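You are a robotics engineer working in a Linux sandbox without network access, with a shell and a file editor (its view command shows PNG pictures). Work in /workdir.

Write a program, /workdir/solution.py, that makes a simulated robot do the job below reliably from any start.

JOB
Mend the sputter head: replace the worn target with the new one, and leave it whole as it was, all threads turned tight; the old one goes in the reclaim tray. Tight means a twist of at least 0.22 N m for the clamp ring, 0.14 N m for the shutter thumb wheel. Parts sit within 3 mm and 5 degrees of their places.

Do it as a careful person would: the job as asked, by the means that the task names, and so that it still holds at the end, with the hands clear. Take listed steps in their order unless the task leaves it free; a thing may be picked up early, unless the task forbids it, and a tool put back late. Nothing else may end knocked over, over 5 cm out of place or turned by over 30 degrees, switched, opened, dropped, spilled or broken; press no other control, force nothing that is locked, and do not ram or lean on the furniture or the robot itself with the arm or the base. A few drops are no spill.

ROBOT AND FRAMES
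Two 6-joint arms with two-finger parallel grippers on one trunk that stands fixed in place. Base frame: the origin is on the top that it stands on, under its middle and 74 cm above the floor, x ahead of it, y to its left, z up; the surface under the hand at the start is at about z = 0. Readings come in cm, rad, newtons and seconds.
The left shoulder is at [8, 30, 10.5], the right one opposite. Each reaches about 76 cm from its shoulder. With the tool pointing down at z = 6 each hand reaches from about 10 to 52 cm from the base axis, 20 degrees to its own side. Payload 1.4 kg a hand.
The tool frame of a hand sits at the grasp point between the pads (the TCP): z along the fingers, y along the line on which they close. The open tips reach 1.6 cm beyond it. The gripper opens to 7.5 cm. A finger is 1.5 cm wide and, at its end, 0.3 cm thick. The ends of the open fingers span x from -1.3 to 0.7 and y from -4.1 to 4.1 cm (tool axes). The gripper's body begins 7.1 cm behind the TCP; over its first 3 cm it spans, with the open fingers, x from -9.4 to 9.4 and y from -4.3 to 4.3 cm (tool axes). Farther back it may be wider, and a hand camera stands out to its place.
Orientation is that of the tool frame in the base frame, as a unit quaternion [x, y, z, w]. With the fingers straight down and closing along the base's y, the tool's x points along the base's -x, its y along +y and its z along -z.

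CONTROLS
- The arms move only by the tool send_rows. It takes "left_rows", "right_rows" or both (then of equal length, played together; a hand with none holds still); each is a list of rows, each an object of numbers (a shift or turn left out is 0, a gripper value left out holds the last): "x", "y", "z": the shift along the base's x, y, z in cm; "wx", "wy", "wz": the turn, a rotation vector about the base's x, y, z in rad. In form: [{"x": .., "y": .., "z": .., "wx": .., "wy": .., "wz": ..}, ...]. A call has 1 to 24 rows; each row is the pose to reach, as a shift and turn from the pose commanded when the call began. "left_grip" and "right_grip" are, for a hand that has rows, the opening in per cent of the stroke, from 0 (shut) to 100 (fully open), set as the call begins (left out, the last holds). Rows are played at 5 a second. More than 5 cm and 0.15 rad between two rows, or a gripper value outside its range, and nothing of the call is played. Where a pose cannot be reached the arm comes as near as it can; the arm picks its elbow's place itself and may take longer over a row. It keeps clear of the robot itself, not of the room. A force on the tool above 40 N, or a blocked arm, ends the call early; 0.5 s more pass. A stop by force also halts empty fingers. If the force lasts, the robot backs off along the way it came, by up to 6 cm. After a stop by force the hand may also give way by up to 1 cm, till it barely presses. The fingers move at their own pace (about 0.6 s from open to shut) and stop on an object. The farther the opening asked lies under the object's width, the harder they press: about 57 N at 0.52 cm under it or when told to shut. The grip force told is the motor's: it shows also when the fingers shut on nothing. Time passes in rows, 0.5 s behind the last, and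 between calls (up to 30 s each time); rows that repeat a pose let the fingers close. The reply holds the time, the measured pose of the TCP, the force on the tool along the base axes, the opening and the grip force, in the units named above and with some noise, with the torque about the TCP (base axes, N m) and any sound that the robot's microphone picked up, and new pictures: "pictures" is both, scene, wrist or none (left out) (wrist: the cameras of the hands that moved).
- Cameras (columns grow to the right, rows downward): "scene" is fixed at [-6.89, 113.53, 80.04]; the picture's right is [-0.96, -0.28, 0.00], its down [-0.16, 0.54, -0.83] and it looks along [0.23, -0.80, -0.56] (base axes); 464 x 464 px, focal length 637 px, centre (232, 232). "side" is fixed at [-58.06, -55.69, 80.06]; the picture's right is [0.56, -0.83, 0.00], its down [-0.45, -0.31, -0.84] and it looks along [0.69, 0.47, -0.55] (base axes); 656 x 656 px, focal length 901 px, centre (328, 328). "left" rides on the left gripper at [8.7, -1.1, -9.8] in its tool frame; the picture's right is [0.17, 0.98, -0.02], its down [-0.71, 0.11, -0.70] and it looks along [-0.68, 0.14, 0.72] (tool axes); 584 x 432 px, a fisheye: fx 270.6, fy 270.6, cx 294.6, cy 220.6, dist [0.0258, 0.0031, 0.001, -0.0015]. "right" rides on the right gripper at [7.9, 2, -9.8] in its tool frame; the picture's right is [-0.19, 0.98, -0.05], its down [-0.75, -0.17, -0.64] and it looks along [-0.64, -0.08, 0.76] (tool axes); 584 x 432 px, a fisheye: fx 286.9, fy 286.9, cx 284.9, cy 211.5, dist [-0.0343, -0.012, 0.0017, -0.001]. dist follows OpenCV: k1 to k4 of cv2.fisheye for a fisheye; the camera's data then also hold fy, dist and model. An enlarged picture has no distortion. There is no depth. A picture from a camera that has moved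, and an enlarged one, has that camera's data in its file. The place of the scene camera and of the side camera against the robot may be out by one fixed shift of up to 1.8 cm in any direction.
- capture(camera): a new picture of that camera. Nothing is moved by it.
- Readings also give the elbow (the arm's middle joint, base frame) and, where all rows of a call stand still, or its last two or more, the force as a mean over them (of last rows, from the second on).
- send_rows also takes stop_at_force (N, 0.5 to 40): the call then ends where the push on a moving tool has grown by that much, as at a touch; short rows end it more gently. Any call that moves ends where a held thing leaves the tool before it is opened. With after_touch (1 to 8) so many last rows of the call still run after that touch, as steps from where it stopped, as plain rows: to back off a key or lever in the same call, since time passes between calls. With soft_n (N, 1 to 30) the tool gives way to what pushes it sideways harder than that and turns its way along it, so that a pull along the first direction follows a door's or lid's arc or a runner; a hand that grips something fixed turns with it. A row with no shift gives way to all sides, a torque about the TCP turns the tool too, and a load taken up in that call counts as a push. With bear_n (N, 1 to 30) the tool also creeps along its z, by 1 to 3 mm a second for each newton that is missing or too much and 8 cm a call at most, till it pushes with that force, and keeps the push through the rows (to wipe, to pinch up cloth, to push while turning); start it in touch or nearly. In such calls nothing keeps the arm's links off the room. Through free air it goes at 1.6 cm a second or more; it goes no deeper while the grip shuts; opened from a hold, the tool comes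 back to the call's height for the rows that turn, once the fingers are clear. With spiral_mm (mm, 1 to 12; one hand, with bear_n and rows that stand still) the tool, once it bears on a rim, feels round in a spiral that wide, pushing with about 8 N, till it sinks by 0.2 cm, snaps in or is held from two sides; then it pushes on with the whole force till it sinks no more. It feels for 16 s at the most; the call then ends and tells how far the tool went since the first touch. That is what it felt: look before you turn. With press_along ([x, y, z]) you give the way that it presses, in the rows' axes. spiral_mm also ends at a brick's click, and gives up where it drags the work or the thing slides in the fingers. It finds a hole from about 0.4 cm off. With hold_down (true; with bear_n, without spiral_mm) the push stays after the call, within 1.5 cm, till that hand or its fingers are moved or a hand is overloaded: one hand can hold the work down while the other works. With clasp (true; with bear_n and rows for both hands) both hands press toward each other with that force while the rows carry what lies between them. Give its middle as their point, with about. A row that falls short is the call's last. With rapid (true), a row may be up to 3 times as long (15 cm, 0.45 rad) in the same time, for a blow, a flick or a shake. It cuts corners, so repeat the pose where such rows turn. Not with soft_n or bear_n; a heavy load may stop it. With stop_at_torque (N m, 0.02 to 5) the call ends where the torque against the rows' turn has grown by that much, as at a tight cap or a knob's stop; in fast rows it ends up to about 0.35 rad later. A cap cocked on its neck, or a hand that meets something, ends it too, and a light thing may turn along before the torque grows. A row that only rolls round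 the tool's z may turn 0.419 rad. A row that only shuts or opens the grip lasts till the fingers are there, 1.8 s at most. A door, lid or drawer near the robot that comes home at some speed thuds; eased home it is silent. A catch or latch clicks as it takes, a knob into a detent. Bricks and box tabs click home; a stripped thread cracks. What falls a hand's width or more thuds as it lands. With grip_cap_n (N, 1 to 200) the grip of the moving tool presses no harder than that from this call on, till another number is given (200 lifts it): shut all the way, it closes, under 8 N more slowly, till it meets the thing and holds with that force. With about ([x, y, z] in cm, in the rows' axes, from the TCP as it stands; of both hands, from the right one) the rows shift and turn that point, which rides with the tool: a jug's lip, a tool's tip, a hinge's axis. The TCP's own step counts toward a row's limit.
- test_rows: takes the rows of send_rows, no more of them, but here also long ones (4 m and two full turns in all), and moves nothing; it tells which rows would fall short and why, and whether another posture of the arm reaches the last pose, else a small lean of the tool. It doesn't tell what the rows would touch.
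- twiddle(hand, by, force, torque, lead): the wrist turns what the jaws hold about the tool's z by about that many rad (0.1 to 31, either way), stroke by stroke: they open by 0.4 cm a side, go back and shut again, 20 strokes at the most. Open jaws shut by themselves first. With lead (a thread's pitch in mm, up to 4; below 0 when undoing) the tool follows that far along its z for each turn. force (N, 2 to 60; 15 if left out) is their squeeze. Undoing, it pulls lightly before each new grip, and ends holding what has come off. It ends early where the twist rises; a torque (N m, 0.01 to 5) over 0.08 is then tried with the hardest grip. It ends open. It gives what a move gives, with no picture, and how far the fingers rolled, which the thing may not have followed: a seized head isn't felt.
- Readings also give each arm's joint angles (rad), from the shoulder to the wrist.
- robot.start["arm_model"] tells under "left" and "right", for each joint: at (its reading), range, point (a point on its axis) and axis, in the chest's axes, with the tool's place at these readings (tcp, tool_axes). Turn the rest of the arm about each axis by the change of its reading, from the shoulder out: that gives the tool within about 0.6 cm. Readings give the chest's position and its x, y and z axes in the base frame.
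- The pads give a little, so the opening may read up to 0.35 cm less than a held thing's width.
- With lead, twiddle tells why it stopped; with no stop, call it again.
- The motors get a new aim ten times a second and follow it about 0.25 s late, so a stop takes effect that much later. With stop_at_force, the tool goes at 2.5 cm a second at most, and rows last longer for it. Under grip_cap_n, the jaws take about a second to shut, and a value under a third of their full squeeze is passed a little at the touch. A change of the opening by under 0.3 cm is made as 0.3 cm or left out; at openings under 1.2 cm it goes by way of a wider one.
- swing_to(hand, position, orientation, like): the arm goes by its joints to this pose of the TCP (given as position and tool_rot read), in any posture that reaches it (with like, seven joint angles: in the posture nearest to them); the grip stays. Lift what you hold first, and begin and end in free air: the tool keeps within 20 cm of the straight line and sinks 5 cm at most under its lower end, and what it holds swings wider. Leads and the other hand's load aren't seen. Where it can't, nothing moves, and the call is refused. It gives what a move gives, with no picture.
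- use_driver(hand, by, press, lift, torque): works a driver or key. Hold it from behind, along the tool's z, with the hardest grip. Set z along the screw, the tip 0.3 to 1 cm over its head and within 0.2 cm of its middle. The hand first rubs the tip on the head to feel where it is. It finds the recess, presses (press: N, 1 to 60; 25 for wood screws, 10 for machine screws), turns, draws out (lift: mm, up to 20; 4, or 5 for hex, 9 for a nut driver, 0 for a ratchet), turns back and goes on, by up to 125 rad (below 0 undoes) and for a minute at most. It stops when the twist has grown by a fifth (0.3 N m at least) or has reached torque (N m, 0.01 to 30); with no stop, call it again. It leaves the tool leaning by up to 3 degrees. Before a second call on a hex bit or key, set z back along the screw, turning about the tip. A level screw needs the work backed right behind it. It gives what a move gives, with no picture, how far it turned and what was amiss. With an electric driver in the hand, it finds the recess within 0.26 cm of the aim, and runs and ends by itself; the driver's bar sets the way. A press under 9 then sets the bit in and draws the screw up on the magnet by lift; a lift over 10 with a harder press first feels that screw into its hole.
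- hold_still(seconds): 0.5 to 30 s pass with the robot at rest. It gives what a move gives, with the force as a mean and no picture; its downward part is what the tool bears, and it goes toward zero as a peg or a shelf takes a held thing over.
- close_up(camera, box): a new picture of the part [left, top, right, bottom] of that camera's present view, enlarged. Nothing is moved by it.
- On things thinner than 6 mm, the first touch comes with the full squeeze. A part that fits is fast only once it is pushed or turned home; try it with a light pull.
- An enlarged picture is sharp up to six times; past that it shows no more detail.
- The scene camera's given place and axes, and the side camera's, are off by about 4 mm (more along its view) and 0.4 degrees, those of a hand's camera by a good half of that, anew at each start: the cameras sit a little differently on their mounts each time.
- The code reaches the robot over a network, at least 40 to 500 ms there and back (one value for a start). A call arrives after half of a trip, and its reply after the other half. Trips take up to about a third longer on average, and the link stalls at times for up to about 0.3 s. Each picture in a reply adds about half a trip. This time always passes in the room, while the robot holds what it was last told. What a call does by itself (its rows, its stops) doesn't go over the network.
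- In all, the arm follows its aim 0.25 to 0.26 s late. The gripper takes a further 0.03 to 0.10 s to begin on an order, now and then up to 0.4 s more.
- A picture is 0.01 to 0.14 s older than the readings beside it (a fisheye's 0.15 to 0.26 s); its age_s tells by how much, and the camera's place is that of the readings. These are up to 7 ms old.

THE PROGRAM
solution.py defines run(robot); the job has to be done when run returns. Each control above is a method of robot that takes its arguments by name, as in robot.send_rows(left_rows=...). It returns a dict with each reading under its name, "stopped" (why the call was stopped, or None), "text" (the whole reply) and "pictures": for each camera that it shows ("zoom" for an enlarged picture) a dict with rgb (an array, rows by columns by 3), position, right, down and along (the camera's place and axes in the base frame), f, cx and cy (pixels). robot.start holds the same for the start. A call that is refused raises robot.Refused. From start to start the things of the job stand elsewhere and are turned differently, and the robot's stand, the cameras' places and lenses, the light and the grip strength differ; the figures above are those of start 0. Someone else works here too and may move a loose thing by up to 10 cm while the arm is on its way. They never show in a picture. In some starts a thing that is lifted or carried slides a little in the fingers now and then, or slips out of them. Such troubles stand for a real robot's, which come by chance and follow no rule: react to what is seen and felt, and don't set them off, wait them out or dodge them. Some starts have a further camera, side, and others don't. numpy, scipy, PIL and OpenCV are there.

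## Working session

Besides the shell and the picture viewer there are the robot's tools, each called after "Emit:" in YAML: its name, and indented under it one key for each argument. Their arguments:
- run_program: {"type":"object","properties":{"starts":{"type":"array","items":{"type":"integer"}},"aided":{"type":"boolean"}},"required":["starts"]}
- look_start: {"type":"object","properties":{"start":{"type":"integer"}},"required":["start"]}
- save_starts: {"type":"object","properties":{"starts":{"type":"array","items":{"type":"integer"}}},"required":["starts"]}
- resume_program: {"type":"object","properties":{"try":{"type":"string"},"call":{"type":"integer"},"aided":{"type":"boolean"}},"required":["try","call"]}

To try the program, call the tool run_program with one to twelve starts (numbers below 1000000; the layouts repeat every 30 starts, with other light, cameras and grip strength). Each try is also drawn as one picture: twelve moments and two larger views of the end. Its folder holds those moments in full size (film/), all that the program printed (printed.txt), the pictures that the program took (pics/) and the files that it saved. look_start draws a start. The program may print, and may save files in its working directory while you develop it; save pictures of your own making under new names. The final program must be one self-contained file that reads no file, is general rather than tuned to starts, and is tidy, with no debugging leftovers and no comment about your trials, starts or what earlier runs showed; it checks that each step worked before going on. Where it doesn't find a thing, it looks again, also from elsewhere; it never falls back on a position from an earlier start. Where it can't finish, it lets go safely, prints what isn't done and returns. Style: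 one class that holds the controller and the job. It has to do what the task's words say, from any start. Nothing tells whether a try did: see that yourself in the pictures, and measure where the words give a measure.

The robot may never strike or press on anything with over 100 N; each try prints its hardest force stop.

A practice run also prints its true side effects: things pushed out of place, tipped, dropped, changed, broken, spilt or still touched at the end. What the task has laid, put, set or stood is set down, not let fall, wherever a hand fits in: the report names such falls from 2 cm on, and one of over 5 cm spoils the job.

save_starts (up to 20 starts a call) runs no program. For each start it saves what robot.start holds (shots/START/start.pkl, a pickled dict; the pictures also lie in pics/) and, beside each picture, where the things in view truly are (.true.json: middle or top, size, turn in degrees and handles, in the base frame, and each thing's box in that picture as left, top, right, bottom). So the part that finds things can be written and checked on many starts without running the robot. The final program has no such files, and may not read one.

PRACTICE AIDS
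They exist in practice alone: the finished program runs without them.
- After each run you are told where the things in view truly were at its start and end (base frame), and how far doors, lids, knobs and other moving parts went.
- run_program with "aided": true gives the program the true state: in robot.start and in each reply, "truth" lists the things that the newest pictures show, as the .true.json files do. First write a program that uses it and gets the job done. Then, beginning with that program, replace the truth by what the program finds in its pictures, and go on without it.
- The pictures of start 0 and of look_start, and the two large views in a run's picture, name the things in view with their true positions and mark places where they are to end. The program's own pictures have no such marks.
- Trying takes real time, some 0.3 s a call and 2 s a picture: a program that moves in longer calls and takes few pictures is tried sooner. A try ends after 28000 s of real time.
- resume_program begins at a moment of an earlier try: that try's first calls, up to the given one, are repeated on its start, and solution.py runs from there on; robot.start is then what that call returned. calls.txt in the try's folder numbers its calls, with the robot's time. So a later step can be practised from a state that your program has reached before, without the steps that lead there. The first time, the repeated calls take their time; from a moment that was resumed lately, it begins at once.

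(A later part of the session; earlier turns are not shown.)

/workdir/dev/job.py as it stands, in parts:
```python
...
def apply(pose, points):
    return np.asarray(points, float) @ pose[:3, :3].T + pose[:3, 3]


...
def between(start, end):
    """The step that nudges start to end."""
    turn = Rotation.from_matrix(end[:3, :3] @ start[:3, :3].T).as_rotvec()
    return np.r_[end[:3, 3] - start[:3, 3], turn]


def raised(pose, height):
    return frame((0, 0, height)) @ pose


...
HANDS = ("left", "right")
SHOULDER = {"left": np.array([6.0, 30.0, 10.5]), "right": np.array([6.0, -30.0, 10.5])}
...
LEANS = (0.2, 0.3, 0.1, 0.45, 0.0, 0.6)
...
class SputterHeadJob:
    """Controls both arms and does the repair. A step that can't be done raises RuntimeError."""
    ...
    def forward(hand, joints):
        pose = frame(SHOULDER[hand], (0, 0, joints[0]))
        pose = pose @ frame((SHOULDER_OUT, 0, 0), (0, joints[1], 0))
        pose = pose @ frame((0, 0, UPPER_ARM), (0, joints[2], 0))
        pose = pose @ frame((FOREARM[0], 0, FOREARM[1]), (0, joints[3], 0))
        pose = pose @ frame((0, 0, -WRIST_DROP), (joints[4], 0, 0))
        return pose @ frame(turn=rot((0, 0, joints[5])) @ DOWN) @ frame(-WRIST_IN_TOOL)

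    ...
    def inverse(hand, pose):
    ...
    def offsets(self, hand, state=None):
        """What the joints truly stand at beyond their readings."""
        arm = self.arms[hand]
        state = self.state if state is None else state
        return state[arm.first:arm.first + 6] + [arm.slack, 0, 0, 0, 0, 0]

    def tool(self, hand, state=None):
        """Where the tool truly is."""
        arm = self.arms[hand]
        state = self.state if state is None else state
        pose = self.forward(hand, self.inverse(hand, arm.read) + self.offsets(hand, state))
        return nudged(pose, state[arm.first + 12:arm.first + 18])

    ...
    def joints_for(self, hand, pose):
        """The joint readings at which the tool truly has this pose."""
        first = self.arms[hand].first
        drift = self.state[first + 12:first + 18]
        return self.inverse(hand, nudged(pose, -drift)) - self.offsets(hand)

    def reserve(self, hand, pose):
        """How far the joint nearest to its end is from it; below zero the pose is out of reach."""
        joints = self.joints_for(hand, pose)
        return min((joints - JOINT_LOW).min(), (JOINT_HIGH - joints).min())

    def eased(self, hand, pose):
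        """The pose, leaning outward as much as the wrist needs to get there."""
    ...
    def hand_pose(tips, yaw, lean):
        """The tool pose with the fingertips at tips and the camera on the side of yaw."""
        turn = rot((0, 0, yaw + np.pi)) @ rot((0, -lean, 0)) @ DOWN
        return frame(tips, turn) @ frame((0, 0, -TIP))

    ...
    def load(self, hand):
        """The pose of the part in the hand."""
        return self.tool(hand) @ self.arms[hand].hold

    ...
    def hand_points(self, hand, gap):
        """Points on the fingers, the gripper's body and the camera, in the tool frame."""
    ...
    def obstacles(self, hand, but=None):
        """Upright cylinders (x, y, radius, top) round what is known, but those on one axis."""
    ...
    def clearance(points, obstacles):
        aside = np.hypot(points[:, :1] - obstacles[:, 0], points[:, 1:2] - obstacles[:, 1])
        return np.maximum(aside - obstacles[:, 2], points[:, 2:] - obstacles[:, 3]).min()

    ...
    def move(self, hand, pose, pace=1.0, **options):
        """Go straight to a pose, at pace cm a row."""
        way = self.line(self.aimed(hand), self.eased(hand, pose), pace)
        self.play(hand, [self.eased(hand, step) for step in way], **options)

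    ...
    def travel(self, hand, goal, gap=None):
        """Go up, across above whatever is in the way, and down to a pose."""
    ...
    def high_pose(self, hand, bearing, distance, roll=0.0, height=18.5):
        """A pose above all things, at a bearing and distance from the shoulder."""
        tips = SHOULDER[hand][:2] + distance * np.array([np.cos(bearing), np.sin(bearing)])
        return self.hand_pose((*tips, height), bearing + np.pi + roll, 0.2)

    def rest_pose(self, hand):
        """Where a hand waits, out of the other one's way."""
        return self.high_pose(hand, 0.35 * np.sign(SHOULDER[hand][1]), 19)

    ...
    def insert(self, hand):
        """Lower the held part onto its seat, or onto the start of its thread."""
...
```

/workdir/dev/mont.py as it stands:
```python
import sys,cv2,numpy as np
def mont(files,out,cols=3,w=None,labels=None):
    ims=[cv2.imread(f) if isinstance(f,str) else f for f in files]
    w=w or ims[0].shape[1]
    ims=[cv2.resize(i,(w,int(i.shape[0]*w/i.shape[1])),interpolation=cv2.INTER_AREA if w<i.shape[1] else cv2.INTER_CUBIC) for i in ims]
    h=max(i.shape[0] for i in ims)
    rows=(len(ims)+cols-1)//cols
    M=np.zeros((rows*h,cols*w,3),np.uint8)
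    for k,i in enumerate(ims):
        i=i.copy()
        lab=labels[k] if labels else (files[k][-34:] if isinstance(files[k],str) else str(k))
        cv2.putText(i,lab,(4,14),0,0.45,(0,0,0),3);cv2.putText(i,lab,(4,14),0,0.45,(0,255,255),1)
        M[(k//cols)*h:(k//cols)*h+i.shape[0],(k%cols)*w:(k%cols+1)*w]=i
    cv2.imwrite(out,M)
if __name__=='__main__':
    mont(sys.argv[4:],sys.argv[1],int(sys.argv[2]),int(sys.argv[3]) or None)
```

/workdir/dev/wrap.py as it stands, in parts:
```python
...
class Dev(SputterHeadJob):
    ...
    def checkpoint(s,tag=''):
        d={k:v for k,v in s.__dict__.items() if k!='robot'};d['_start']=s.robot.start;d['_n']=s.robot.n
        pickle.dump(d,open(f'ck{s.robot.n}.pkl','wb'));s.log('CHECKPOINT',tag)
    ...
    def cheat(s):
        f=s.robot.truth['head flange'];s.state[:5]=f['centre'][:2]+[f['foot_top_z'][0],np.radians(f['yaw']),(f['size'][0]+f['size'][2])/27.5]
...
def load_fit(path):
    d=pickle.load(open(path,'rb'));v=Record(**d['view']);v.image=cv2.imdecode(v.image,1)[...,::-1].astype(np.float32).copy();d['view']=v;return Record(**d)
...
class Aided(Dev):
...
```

```bash
cd /workdir && sed -n 107,115p runs/017_start2/calls.log | cut -c1-620; grep -A12 "step 3" runs/017_start2/log.txt | cut -c1-200; ls runs/017_start2/fits | grep -E "01(0|1)"; python3 dev/mont.py v/a.jpg 3 500 runs/017_start2/fits/0109_head.jpg runs/017_start2/fits/0118_shield.jpg runs/017_start2/film/*08*
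```

```text
#107 t=209.0 send_rows {'left_rows': 8} p=[21.02, 23.62, 12.52] F=[-2.4, -0.5, -0.7] T=[-0.01, -0.04, 0.02] gap=3.19/0.0 q6=-0.508 
#108 t=211.7 send_rows {'left_grip': 90.08, 'left_rows': 9} p=[23.85, 11.11, 13.61] F=[-0.9, 2.4, -1.0] T=[-0.02, 0.03, 0.0] gap=6.76/0.0 q6=-0.169 
#109 t=211.7 close_up {'camera': 'left', 'box': [221, 12, 400, 235]}
#110 t=215.2 send_rows {'left_rows': 9} p=[23.64, 10.71, 9.66] F=[0.5, -0.3, 0.6] T=[0.0, 0.04, -0.02] gap=6.76/0.0 q6=-0.161 
#111 t=216.2 send_rows {'left_rows': 1} p=[23.78, 10.75, 9.3] F=[-0.5, -1.2, 1.6] T=[0.08, 0.08, 0.06] gap=6.76/0.1 q6=-0.164 
#112 t=218.4 send_rows {'left_rows': 7} p=[23.9, 11.0, 6.16] F=[0.1, -0.1, 0.7] T=[0.01, 0.04, -0.02] gap=6.76/0.0 q6=-0.173 
#113 t=219.4 send_rows {'left_rows': 1} p=[23.87, 10.83, 6.02] F=[-1.1, 0.9, -0.1] T=[0.03, 0.03, -0.02] gap=6.76/0.0 q6=-0.171 
#114 t=220.4 send_rows {'left_rows': 1} p=[23.87, 10.83, 6.03] F=[1.0, 0.5, 0.4] T=[0.0, -0.02, 0.01] gap=6.76/0.1 q6=-0.171 
#115 t=222.6 send_rows {'grip_cap_n': 30, 'left_grip': 0.0, 'left_rows': 5} p=[23.75, 10.79, 5.94] F=[-0.6, -0.2, -0.8] T=[-0.02, 0.02, 0.05] gap=5.62/30.2 q6=-0.171 
#107 t=209.0 CHECKPOINT step 3 take_off shield flange ([24.4, 10.7, 5.4], -78.0, 0, [-0.9, 11.7])
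#107 t=209.0 plan_grip left shield -> 1.0 ([24.4, 10.7, 3.4], -78.0, 0, [0.5, 6.3])
#107 t=209.0 plan_grip right shield -> 0.74 ([24.4, 10.7, 3.4], -78.0, 0, [0.5, 6.3])
#107 t=209.0 use left -> left
#107 t=209.0 plan_grip left shield -> 1.0 ([24.4, 10.7, 3.4], -78.0, 0, [0.5, 6.3])
#109 t=211.7   fit head 0.582 d [ 0.04 -0.06 -0.01] [-0.3 -0.3 -0.1]
#111 t=216.2   settle 2 [-0.06 -0.14  0.01] [-0.1 -0.2 -0. ]
#114 t=220.4   settle 3 [ 0.08  0.01 -0.08] [ 0.1  0.  -0.1]
#118 t=229.2   fit shield 0.513 d [-0.04  0.04  0.04] [-0.2 -0.2 -0. ]
#118 t=229.2 pick shield -> left ([24.3, 10.9, 13.2], -78.0, 0, [10.3, 16.0])
#121 t=236.6   fit shield 0.469 d [-0.02  0.03  0.04] [-0.6  0.4  0.2]
#122 t=240.3   settle 1 [-0.05  0.11  0.5 ] [-0.1  0.   0.6] load-seat [-3.01 33.06 -1.25] ([21.8, 43.1, 2.0], 22.0, 1, [-0.9, 5.0])
#124 t=244.7 set_down left -> 
0102_shutter.jpg
0102_shutter.pkl
0104_shutter.jpg
0104_shutter.pkl
0109_head.jpg
0109_head.pkl
0118_shield.jpg
0118_shield.pkl
```

View /workdir/v/a.jpg

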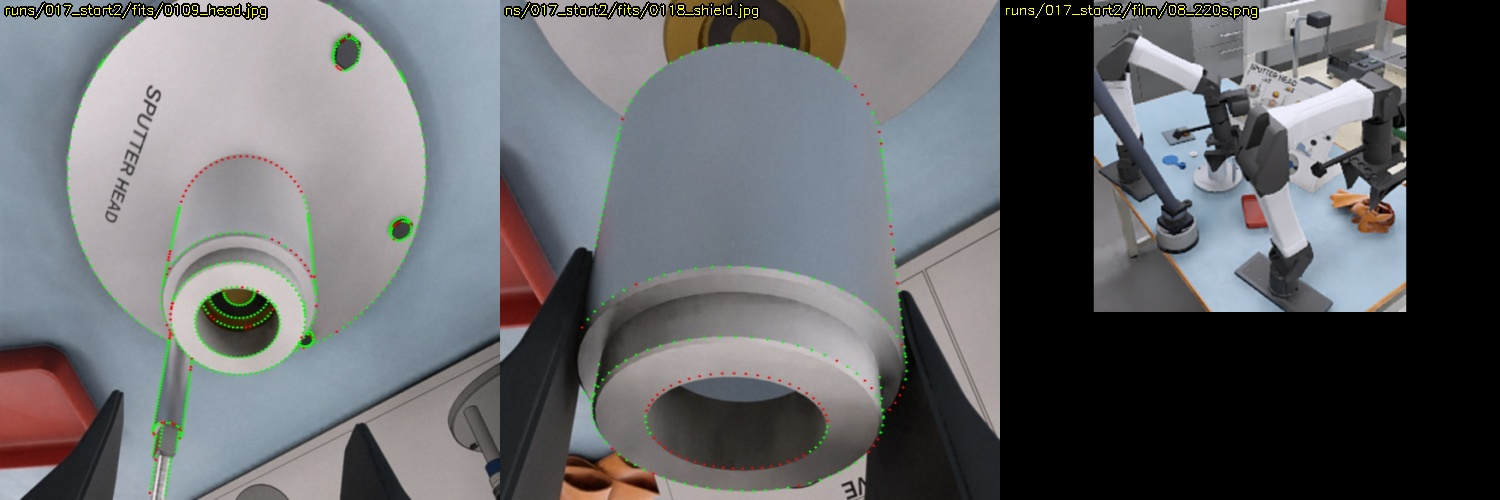

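```bash
cd /workdir && grep -H "heard" runs/*/calls.log | sed 's/F=.*q6/ /' | cut -c1-220; sed -n 66,106p runs/017_start2/calls.log | sed 's/T=.*gap/gap/; s/send_rows//' | grep -v close_up | cut -c1-220
```

```text
runs/010_start0/calls.log:#150 t=235.5 send_rows {'left_rows': 18} p=[25.21, 15.84, 13.01]  =-0.215 ['heard: pop']
runs/017_start0/calls.log:#115 t=197.7 send_rows {'left_rows': 16} p=[25.13, 15.93, 12.6]  =0.091 ['heard: pop']
runs/017_start2/calls.log:#116 t=228.2 send_rows {'left_rows': 24} p=[23.66, 11.01, 15.23]  =-0.175 ['heard: pop']
#67 t=131.2  {'left_rows': 1} p=[25.54, 5.3, 12.46] F=[0.4, 0.6, 0.0] gap=3.76/0.1 q6=-1.716 
#68 t=133.3  {'grip_cap_n': 30, 'left_grip': 0.0, 'left_rows': 5} p=[25.58, 5.11, 12.47] F=[-0.9, 0.3, 0.6] gap=2.66/30.3 q6=-1.723 
#69 t=136.3  {'rapid': True, 'left_rows': 11} p=[25.22, 4.61, 12.68] F=[-0.7, 1.3, 0.9] gap=2.66/29.5 q6=0.995 
#70 t=137.7  {'rapid': True, 'left_rows': 3} p=[25.43, 4.38, 12.77] F=[3.7, -2.7, 1.5] gap=2.66/29.5 q6=1.845 
#71 t=138.9  {'left_rows': 2} p=[25.45, 4.49, 13.11] F=[-0.3, 1.8, -1.4] gap=2.66/30.2 q6=1.845 
#72 t=140.2  {'left_rows': 2} p=[25.49, 4.47, 13.88] F=[-1.4, 1.1, -1.4] gap=2.66/30.0 q6=1.845 
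#73 t=141.8  {'left_rows': 4} p=[25.43, 4.62, 15.39] F=[-1.6, 1.0, -0.5] gap=2.66/29.6 q6=1.843 
#75 t=148.0  {'left_rows': 24} p=[8.9, 8.13, 12.76] F=[-0.3, -0.9, 0.4] gap=2.66/29.7 q6=0.634 
#76 t=150.2  {'left_rows': 7} p=[8.76, 8.22, 2.72] F=[0.3, -0.3, 1.6] gap=2.66/29.9 q6=0.635 
#78 t=152.4  {'left_rows': 4} p=[8.72, 8.11, 1.41] F=[-0.2, 1.8, 6.1] gap=2.66/29.6 q6=0.625 
#79 t=153.8  {'left_grip': 50.87, 'left_rows': 3} p=[8.69, 8.13, 1.41] F=[0.7, -1.3, 0.0] gap=3.76/0.2 q6=0.627 
#80 t=155.4  {'left_rows': 4} p=[8.71, 8.21, 3.51] F=[-0.4, -0.9, -1.2] gap=3.76/0.1 q6=0.625 
#81 t=159.7  {'left_grip': 45.51, 'left_rows': 17} p=[24.97, 5.01, 15.11] F=[-2.1, 2.0, -1.6] gap=3.38/0.0 q6=0.103 
#83 t=162.0  {'left_rows': 3} p=[25.16, 4.87, 14.1] F=[1.0, -1.7, 2.1] gap=3.38/0.1 q6=0.101 
#84 t=164.0  {'left_rows': 6} p=[25.17, 4.97, 11.1] F=[1.2, -2.9, 2.1] gap=3.38/0.0 q6=0.099 
#85 t=166.2  {'grip_cap_n': 30, 'left_grip': 0.0, 'left_rows': 5} p=[25.15, 4.93, 10.9] F=[-0.6, 0.3, 0.4] gap=2.24/30.4 q6=0.103 
#86 t=169.2  {'left_rows': 11} p=[25.11, 4.99, 14.81] F=[-0.2, 1.5, -1.0] gap=2.24/30.4 q6=0.103 
#88 t=174.6  {'left_rows': 20} p=[27.26, 25.05, 2.32] F=[0.7, 1.0, 2.3] gap=2.24/30.2 q6=0.065 
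#90 t=176.8  {'left_rows': 4} p=[27.28, 25.06, 0.88] F=[-3.8, 1.8, 7.0] gap=2.28/30.4 q6=0.066 
#91 t=178.2  {'left_grip': 45.6, 'left_rows': 3} p=[27.32, 25.35, 0.93] F=[0.5, 1.4, 1.2] gap=3.46/0.1 q6=0.059 
#92 t=179.6  {'left_rows': 3} p=[27.2, 25.37, 2.65] F=[0.1, 1.4, -1.5] gap=3.46/0.0 q6=0.059 
#93 t=184.3  {'left_grip': 41.97, 'left_rows': 19} p=[25.09, 5.16, 14.93] F=[-0.1, -0.1, 0.1] gap=3.15/0.1 q6=0.101 
#95 t=186.7  {'left_rows': 3} p=[25.13, 4.72, 14.29] F=[0.6, 0.7, 1.5] gap=3.15/0.2 q6=0.106 
#96 t=187.7  {'left_rows': 1} p=[25.06, 4.84, 13.83] F=[3.0, -4.7, 2.9] gap=3.15/0.1 q6=0.103 
#97 t=190.1  {'left_rows': 8} p=[25.01, 4.67, 10.05] F=[2.4, -0.7, 1.5] gap=3.15/0.1 q6=0.105 
#98 t=191.2  {'left_rows': 1} p=[24.95, 4.9, 9.74] F=[0.2, -1.4, 1.0] gap=3.15/0.1 q6=0.103 
#99 t=192.2  {'left_rows': 1} p=[25.04, 4.83, 10.04] F=[-3.0, 2.2, -2.5] gap=3.15/0.1 q6=0.103 
#100 t=194.6  {'grip_cap_n': 30, 'left_grip': 0.0, 'left_rows': 5} p=[25.12, 4.88, 10.07] F=[-0.6, -0.4, -0.3] gap=1.98/31.0 q6=0.099 
#101 t=198.2  {'left_rows': 14} p=[25.15, 4.93, 15.65] F=[2.5, -2.4, 1.6] gap=1.98/30.7 q6=0.098 
#103 t=203.5  {'left_rows': 19} p=[21.07, 23.31, 3.64] F=[2.1, -3.2, 1.4] gap=1.98/30.6 q6=-0.494 ["left hand out of reach, approached as far as the arm can: row 19 (row 19: the arm would meet the robot's body; short by 
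#105 t=205.2  {'left_rows': 6} p=[21.08, 23.32, 3.63] F=[0.3, -0.9, -0.3] gap=1.98/31.1 q6=-0.494 ["left hand out of reach, approached as far as the arm can: row 1 (row 1: the arm would meet the robot's body; short by 0.
#106 t=206.6  {'left_grip': 42.0, 'left_rows': 3} p=[21.02, 23.45, 6.97] F=[-0.7, -0.9, -1.8] gap=3.19/0.1 q6=-0.499 
```

```bash
cd /workdir && cat > solution.py <<'E'
import sys; sys.path.insert(0,'/workdir/dev')
from wrap import *
def run(robot):
    j=Aided(robot);j.cheat()
    for h in HANDS: j.move(h,raised(j.tool(h),6),2)
    for h in HANDS: j.travel(h,j.rest_pose(h))
    rng=np.random.default_rng(int(j.state[0]*10));out=[]
    for h in HANDS:
        j.travel(h,j.high_pose(h,0,24,0,15));arm=j.arms[h];n=0
        while n<260:
            b=rng.uniform(-1.9,1.9);r=rng.uniform(8,24) if n<190 else rng.uniform(18,45)
            if n>=190: b=-np.sign(SHOULDER[h][1])*rng.uniform(0.9,1.6)
            roll=rng.uniform(-2,2);lean=rng.choice(LEANS[:4]);z=rng.choice([0.7,0.7,5,11])
            tips=np.r_[SHOULDER[h][:2]+r*np.array([np.cos(b),np.sin(b)]),z]
            p=j.hand_pose(tips,b+np.pi+roll,lean)
            if j.reserve(h,p)<0.0: continue
            c=j.clearance(apply(p,j.hand_points(h,7.5)),j.obstacles(h)[:10])
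            if not -2.5<c<6: continue
            p0=j.eased(h,j.high_pose(h,np.clip(b,-1,1),25,roll*0.8,13))
            rows=[dict(zip(("x","y","z","wx","wy","wz"),map(float,between(arm.aim,q)))) for q in (p0,p)]
            t=robot.test_rows(**{h+'_rows':rows})['text'];n+=1
            out.append((h,p,c,t))
        j.travel(h,j.rest_pose(h))
    j.checkpoint();pickle.dump(out,open('probe.pkl','wb'))
E
```

```text
(no output)
```

Emit:
run_program:
  starts: [0]
  aided: true

```text
start 0: the program ran to its end; ended at 54 s after 528 calls; force stops 0; side effects: none; picture: runs/018_start0/film.png
truly, at the start (base frame, cm): head flange middle [26.0, 16.2, 6.0], turned -52.0 degrees; new target middle [27.0, 47.1, 1.4], turned -43.0 degrees; aperture ring middle [26.0, 16.2, 7.0], turned -52.0 degrees; shutter middle [27.4, 14.5, 8.8], turned -52.0 degrees; friction collar middle [29.6, 11.7, 10.1], turned -52.0 degrees; cathode shield middle [26.0, 16.2, 4.1], turned -52.0 degrees; shutter thumb wheel middle [29.6, 11.6, 11.2], turned -52.0 degrees; spu scrap top [21.7, -12.3, 0.4], turned -79.0 degrees; orange duster middle [36.6, -24.6, 2.1], its own corners [[35.8, -22.5, 0.1], [34.6, -33.4, 0.3], [32.1, -17.9, 1.1], [40.2, -14.6, 0.1]], 18% lying open; leaflet middle [49.2, 16.6, 13.1], turned -103.0 degrees; spares board middle [31.5, 46.9, 0.4], turned -105.0 degrees; reclaim tray middle [21.7, -12.3, 1.2], turned -79.0 degrees; jar lid middle [68.4, -8.4, 8.0], turned 54.0 degrees; sample jar middle [68.4, -8.4, 4.2], turned 54.0 degrees; code reader book-in key middle [79.2, 13.8, 2.9], slid to -0.0 (shut 0.0, open 0.3)
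truly, at the end (base frame, cm): head flange middle [26.0, 16.2, 6.0], turned -52.0 degrees; new target middle [27.0, 47.1, 1.4], turned -43.0 degrees; aperture ring middle [26.0, 16.2, 7.0], turned -52.0 degrees; shutter middle [27.4, 14.5, 8.8], turned -52.0 degrees; friction collar middle [29.6, 11.7, 10.1], turned -52.0 degrees; cathode shield middle [26.0, 16.2, 4.1], turned -52.0 degrees; shutter thumb wheel middle [29.6, 11.6, 11.2], turned -52.0 degrees; spu scrap top [21.7, -12.3, 0.4], turned -79.0 degrees; spares board middle [31.5, 46.9, 0.4], turned -105.0 degrees; orange duster middle [36.6, -24.6, 2.1], its own corners [[35.8, -22.5, 0.1], [34.6, -33.4, 0.3], [32.1, -17.9, 1.1], [40.2, -14.6, 0.1]], 18% lying open; reclaim tray middle [21.7, -12.3, 1.2], turned -79.0 degrees; leaflet middle [49.2, 16.6, 13.1], turned -103.0 degrees
truly, parts that move: code reader book-in key slides from 0 (shut) to 3 (open) mm: -0 at the start, -0 to -0 on the way, -0 at the end
```

```bash
cd /workdir && ls runs/018_start0; python3 - <<'E'
import pickle,re,collections
o=pickle.load(open('/workdir/runs/018_start0/probe.pkl','rb'))
C=collections.Counter(re.sub(r'[-\d.]+','N',t.replace('left','H').replace('right','H'))[:260] for h,p,c,t in o)
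for k,v in C.most_common(12): print(v,k)
E
```

```text
calls.log
calls.txt
ck8.pkl
film
film.png
fits
log.txt
pics
printed.txt
probe.pkl
solution.py
360 every row is in reach
86 H hand would fall short: row N (row N: the arm would meet the robot's body; short by N cm and N rad; no clear posture reaches the last pose from here; it does with the tool turned by [N, N, N] rad about the base axes)
47 H hand would fall short: row N (row N: the arm would meet the robot's body; short by N cm and N rad; no clear posture reaches the last pose from here)
14 H hand would fall short: row N (row N: joint N at its end (N is at the shoulder); short by N cm and N rad; another posture of the arm reaches the last pose)
4 H hand would fall short: row N (row N: joint N at its end (N is at the shoulder); short by N cm and N rad; no clear posture reaches the last pose from here)
4 H hand would fall short: row N (row N: joint N at its end (N is at the shoulder); short by N cm and N rad; no clear posture reaches the last pose from here; it does with the tool turned by [N, N, N] rad about the base axes)
3 H hand would fall short: row N (row N: joint N, N at its end (N is at the shoulder); short by N cm and N rad; another posture of the arm reaches the last pose)
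2 H hand would fall short: row N (row N: the arm would meet the robot's body; short by N cm and N rad; another posture of the arm reaches the last pose)
```

```bash
cd /workdir && cat > dev/t9.py <<'E'
import sys,pickle,re;sys.path.insert(0,'dev')
from wrap import *
d=pickle.load(open('runs/018_start0/ck8.pkl','rb'))
j=SputterHeadJob.__new__(SputterHeadJob);j.__dict__.update(d)
o=pickle.load(open('/workdir/runs/018_start0/probe.pkl','rb'))
R=[]
for h,p,c,t in o:
    P=apply(p,j.hand_points(h,7.5));O=j.obstacles(h);O=O[O[:,0]<10]
    cs=[j.clearance(P,O[i:i+1]) for i in range(len(O))];i=int(np.argmin(cs))
    k=int(np.argmin([j.clearance(q[None],O[i:i+1]) for q in P]))
    part='cam' if k>=len(P)-24 else 'brk' if k>=len(P)-50 else 'body' if k>=len(P)-275 else 'fing'
    bad='meet' in t and 'row 2' in t and 'another posture' not in t
    if 'joint' in t: print('J',j.inverse(h,p),t[28:100]);continue
    R.append((tuple(O[i,[0,2,3]]),part,cs[i],bad,P[k],h,p))
import collections
G=collections.defaultdict(list)
for r in R: G[r[:2]].append(r)
for k,v in G.items():
    b=sorted([r for r in v if r[3]],key=lambda r:-r[2]);g=sorted([r for r in v if not r[3]],key=lambda r:r[2])
    print(np.array(k[0]),k[1],'bad',len(b),[(round(float(r[2]),1),round(r[4][2])) for r in b[:10]],'good',len(g),[(round(float(r[2]),1),round(r[4][2])) for r in g[:8]])
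E
python3 dev/t9.py
```

```text
J [ 1.3  -0.55  1.04 -0.38  0.28  1.97] row 2 (row 2: joint 6 at its end (1 is at the shoulder); short by 7.3 cm
J [-1.87 -0.41  0.97 -0.49 -0.19 -1.93] row 2 (row 2: joint 6 at its end (1 is at the shoulder); short by 8.0 cm
J [ 1.38 -0.68  0.92 -0.18  0.29  1.78] row 2 (row 2: joint 6 at its end (1 is at the shoulder); short by 7.3 cm
J [-1.54 -0.34  0.75 -0.39 -0.1  -1.87] row 2 (row 2: joint 6 at its end (1 is at the shoulder); short by 5.0 cm
J [ 1.54 -0.24  0.68 -0.42  0.2   1.69] row 2 (row 2: joint 6 at its end (1 is at the shoulder); short by 6.1 cm
J [ 1.87 -0.69  1.09 -0.45  0.2   1.36] row 2 (row 2: joint 6 at its end (1 is at the shoulder); short by 9.6 cm
J [-1.64 -0.33  0.75 -0.36 -0.19 -1.85] row 2 (row 2: joint 6 at its end (1 is at the shoulder); short by 6.3 cm
J [-1.67 -0.6   0.89 -0.19 -0.28 -1.92] row 2 (row 2: joint 6 at its end (1 is at the shoulder); short by 7.5 cm
J [-1.35  0.41  0.16 -0.54 -0.1  -1.84] row 2 (row 2: joint 6 at its end (1 is at the shoulder); short by 7.6 cm
J [-1.55  0.7  -0.31 -0.33 -0.19 -1.88] row 2 (row 2: joint 6 at its end (1 is at the shoulder); short by 11.6 c
J [-1.48  0.53 -0.2  -0.3  -0.1  -1.83] row 2 (row 2: joint 6 at its end (1 is at the shoulder); short by 9.1 cm
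J [-1.49  0.56 -0.07 -0.42 -0.44 -1.75] row 2 (row 2: joint 4, 6 at its end (1 is at the shoulder); short by 11.
J [-1.66 -0.09  0.74 -0.64 -0.1  -1.66]  row 2 (row 2: joint 6 at its end (1 is at the shoulder); short by 7.4 c
J [ 1.89 -0.24  0.68 -0.45  0.2   1.54]  row 2 (row 2: joint 6 at its end (1 is at the shoulder); short by 9.0 c
J [ 1.53 -0.44  0.57 -0.11  0.2   1.68]  row 2 (row 2: joint 4, 6 at its end (1 is at the shoulder); short by 5.
J [ 1.86 -0.62  0.9  -0.22  0.19  1.82]  row 2 (row 2: joint 6 at its end (1 is at the shoulder); short by 7.4 c
J [ 1.62 -0.47  0.61 -0.12  0.45  1.61]  row 2 (row 2: joint 4 at its end (1 is at the shoulder); short by 10.3 
J [ 1.26 -0.36  0.52 -0.07  0.29  1.89]  row 2 (row 2: joint 4 at its end (1 is at the shoulder); short by 4.4 c
J [ 1.47 -0.44  0.57 -0.08  0.3   1.73]  row 2 (row 2: joint 4 at its end (1 is at the shoulder); short by 6.3 c
J [-1.42 -0.3   0.9  -0.56 -0.2  -1.77]  row 2 (row 2: joint 6 at its end (1 is at the shoulder); short by 6.5 c
J [ 1.44  0.61 -0.15 -0.37  0.44  1.8 ]  row 2 (row 2: joint 4, 6 at its end (1 is at the shoulder); short by 11
J [ 1.39 -0.08  0.75 -0.49  0.41  2.  ]  row 2 (row 2: joint 6 at its end (1 is at the shoulder); short by 7.3 c
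J [ 1.42  0.02  0.64 -0.58  0.29  1.8 ]  row 2 (row 2: joint 6 at its end (1 is at the shoulder); short by 7.0 c
J [ 1.44  0.68 -0.27 -0.35  0.19  1.85]  row 2 (row 2: joint 6 at its end (1 is at the shoulder); short by 10.6 
J [ 1.49  0.71 -0.32 -0.32  0.29  1.81]  row 2 (row 2: joint 6 at its end (1 is at the shoulder); short by 11.8 
[6. 5. 2.] fing bad 35 [(1.3, 3), (0.9, 2), (0.9, 2), (0.6, 3), (0.4, 2), (0.3, 2), (0.2, 2), (0.2, 2), (0.1, 1), (-0.4, 2)] good 64 [(0.9, 3), (1.0, 3), (1.0, 3), (1.3, 3), (1.3, 3), (1.4, 3), (1.4, 3), (1.5, 3)]
[ 6.  5. 16.] cam bad 35 [(0.5, 10), (0.3, 10), (0.3, 10), (0.2, 16), (0.1, 8), (0.1, 8), (-0.3, 10), (-0.3, 15), (-0.9, 11), (-0.9, 6)] good 87 [(-0.4, 16), (-0.3, 8), (-0.3, 10), (-0.3, 12), (-0.2, 12), (-0.2, 16), (-0.2, 16), (0.0, 16)]
[ 6.  5. 16.] body bad 22 [(1.3, 12), (1.1, 13), (0.4, 12), (0.3, 13), (0.3, 13), (0.1, 9), (0.0, 8), (-0.5, 9), (-1.0, 9), (-1.1, 13)] good 18 [(-0.5, 12), (0.2, 13), (0.3, 12), (0.3, 8), (0.6, 8), (1.4, 8), (1.4, 13), (2.3, 18)]
[ 6.  5. 16.] fing bad 26 [(2.5, 14), (1.2, 14), (1.2, 17), (1.0, 8), (0.7, 9), (0.6, 8), (0.5, 8), (0.5, 14), (0.5, 9), (0.4, 9)] good 48 [(-0.4, 16), (0.4, 16), (0.4, 16), (0.8, 17), (0.8, 16), (1.0, 17), (1.0, 17), (1.2, 17)]
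[-1.  4. 60.] body bad 2 [(-1.9, 12), (-2.2, 15)] good 18 [(-2.4, 15), (-2.4, 22), (-1.3, 16), (-0.8, 21), (-0.6, 22), (0.1, 15), (0.3, 15), (0.4, 21)]
[ 6.  5. 16.] brk bad 6 [(0.7, 13), (-0.2, 8), (-0.6, 8), (-0.7, 9), (-1.7, 8), (-2.0, 14)] good 2 [(1.2, 12), (3.0, 8)]
[ 0.   6.5 10. ] fing bad 6 [(-1.5, 9), (-1.7, 8), (-1.9, 8), (-2.0, 8), (-2.2, 8), (-2.3, 8)] good 47 [(-2.2, 8), (-1.8, 8), (-1.0, 8), (-0.9, 9), (-0.8, 9), (-0.7, 9), (-0.3, 9), (-0.3, 10)]
[ 0.   6.5 10. ] cam bad 0 [] good 26 [(-2.1, 7), (-1.2, 9), (-1.2, 9), (-1.2, 9), (-0.4, 9), (-0.4, 9), (0.1, 10), (0.3, 9)]
[6. 5. 2.] cam bad 0 [] good 4 [(3.3, 5), (3.5, 6), (4.0, 6), (5.0, 6)]
[ 0.   6.5 10. ] body bad 0 [] good 20 [(-2.2, 8), (-1.4, 8), (0.4, 8), (0.9, 8), (1.0, 11), (1.1, 11), (1.1, 11), (1.3, 9)]
[-1.  4. 60.] cam bad 0 [] good 16 [(-1.8, 12), (-0.9, 13), (-0.8, 16), (-0.7, 12), (-0.2, 23), (1.3, 20), (1.4, 15), (1.5, 17)]
[ 6.  7. 45.] body bad 0 [] good 5 [(2.1, 12), (2.9, 13), (3.4, 10), (6.0, 15), (6.9, 22)]
[-1.  4. 60.] fing bad 1 [(-2.4, 20)] good 5 [(-2.1, 19), (-0.4, 21), (0.1, 19), (0.3, 20), (0.4, 19)]
[6. 5. 2.] body bad 0 [] good 1 [(5.8, 8)]
[ 0.   6.5 10. ] brk bad 0 [] good 1 [(4.0, 9)]
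```

```bash
cd /workdir && sed -n 103p runs/017_start2/calls.log | cut -c150-; sed -n 105p runs/017_start2/calls.log | cut -c150-; python3 - <<'E'
import sys,pickle,re;sys.path.insert(0,'dev')
from wrap import *
d=pickle.load(open('runs/017_start2/ck107.pkl','rb'))
j=SputterHeadJob.__new__(SputterHeadJob);j.__dict__.update(d)
f=load_fit('runs/017_start2/fits/0104_shutter.pkl');h='left'
p=f.tools[h];r=j.forward(h,j.joints_for(h,p))
print(j.arms[h].mount[:3,3],j.offsets(h),j.joints_for(h,p))
for q in (p,r):
    P=apply(q,j.hand_points(h,3));O=j.obstacles(h)
    print(q[:3,3],np.array([j.clearance(P,O[i:i+1]) for i in range(6)]),apply(q,j.arms[h].mount[:3,3]))
import glob
M=[]
for n in range(30):
    s=pickle.load(open(f'shots/{n}/start.pkl','rb'));k=SputterHeadJob(Record(start=s));M.append([k.arms[h].mount[:3,3] for h in HANDS])
M=np.array(M).reshape(-1,3);print(M.min(0),M.max(0))
E
python3 dev/mont.py v/a.jpg 2 700 runs/017_start2/fits/0104_shutter.jpg runs/017_start2/film/*06*
```

```text
ach, approached as far as the arm can: row 19 (row 19: the arm would meet the robot's body; short by 0.8 cm and 0.0 rad)"]
ach, approached as far as the arm can: row 1 (row 1: the arm would meet the robot's body; short by 0.4 cm and 0.0 rad)"]
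[ 8.59 -1.65 -9.89] [-0.02  0.01 -0.   -0.01  0.08 -0.05] [-0.37 -0.36  0.89 -0.67 -0.16 -0.5 ]
[21.96 24.3   3.62] [21.11 24.42  1.66  6.87  8.55 43.2 ] [14.71 31.59 11.9 ]
[21.12 23.37  3.61] [20.95 24.22  0.35  6.59  8.13 43.13] [13.76 30.81 11.66]
[  7.42  -2.22 -10.09] [ 8.8   2.3  -9.47]
```

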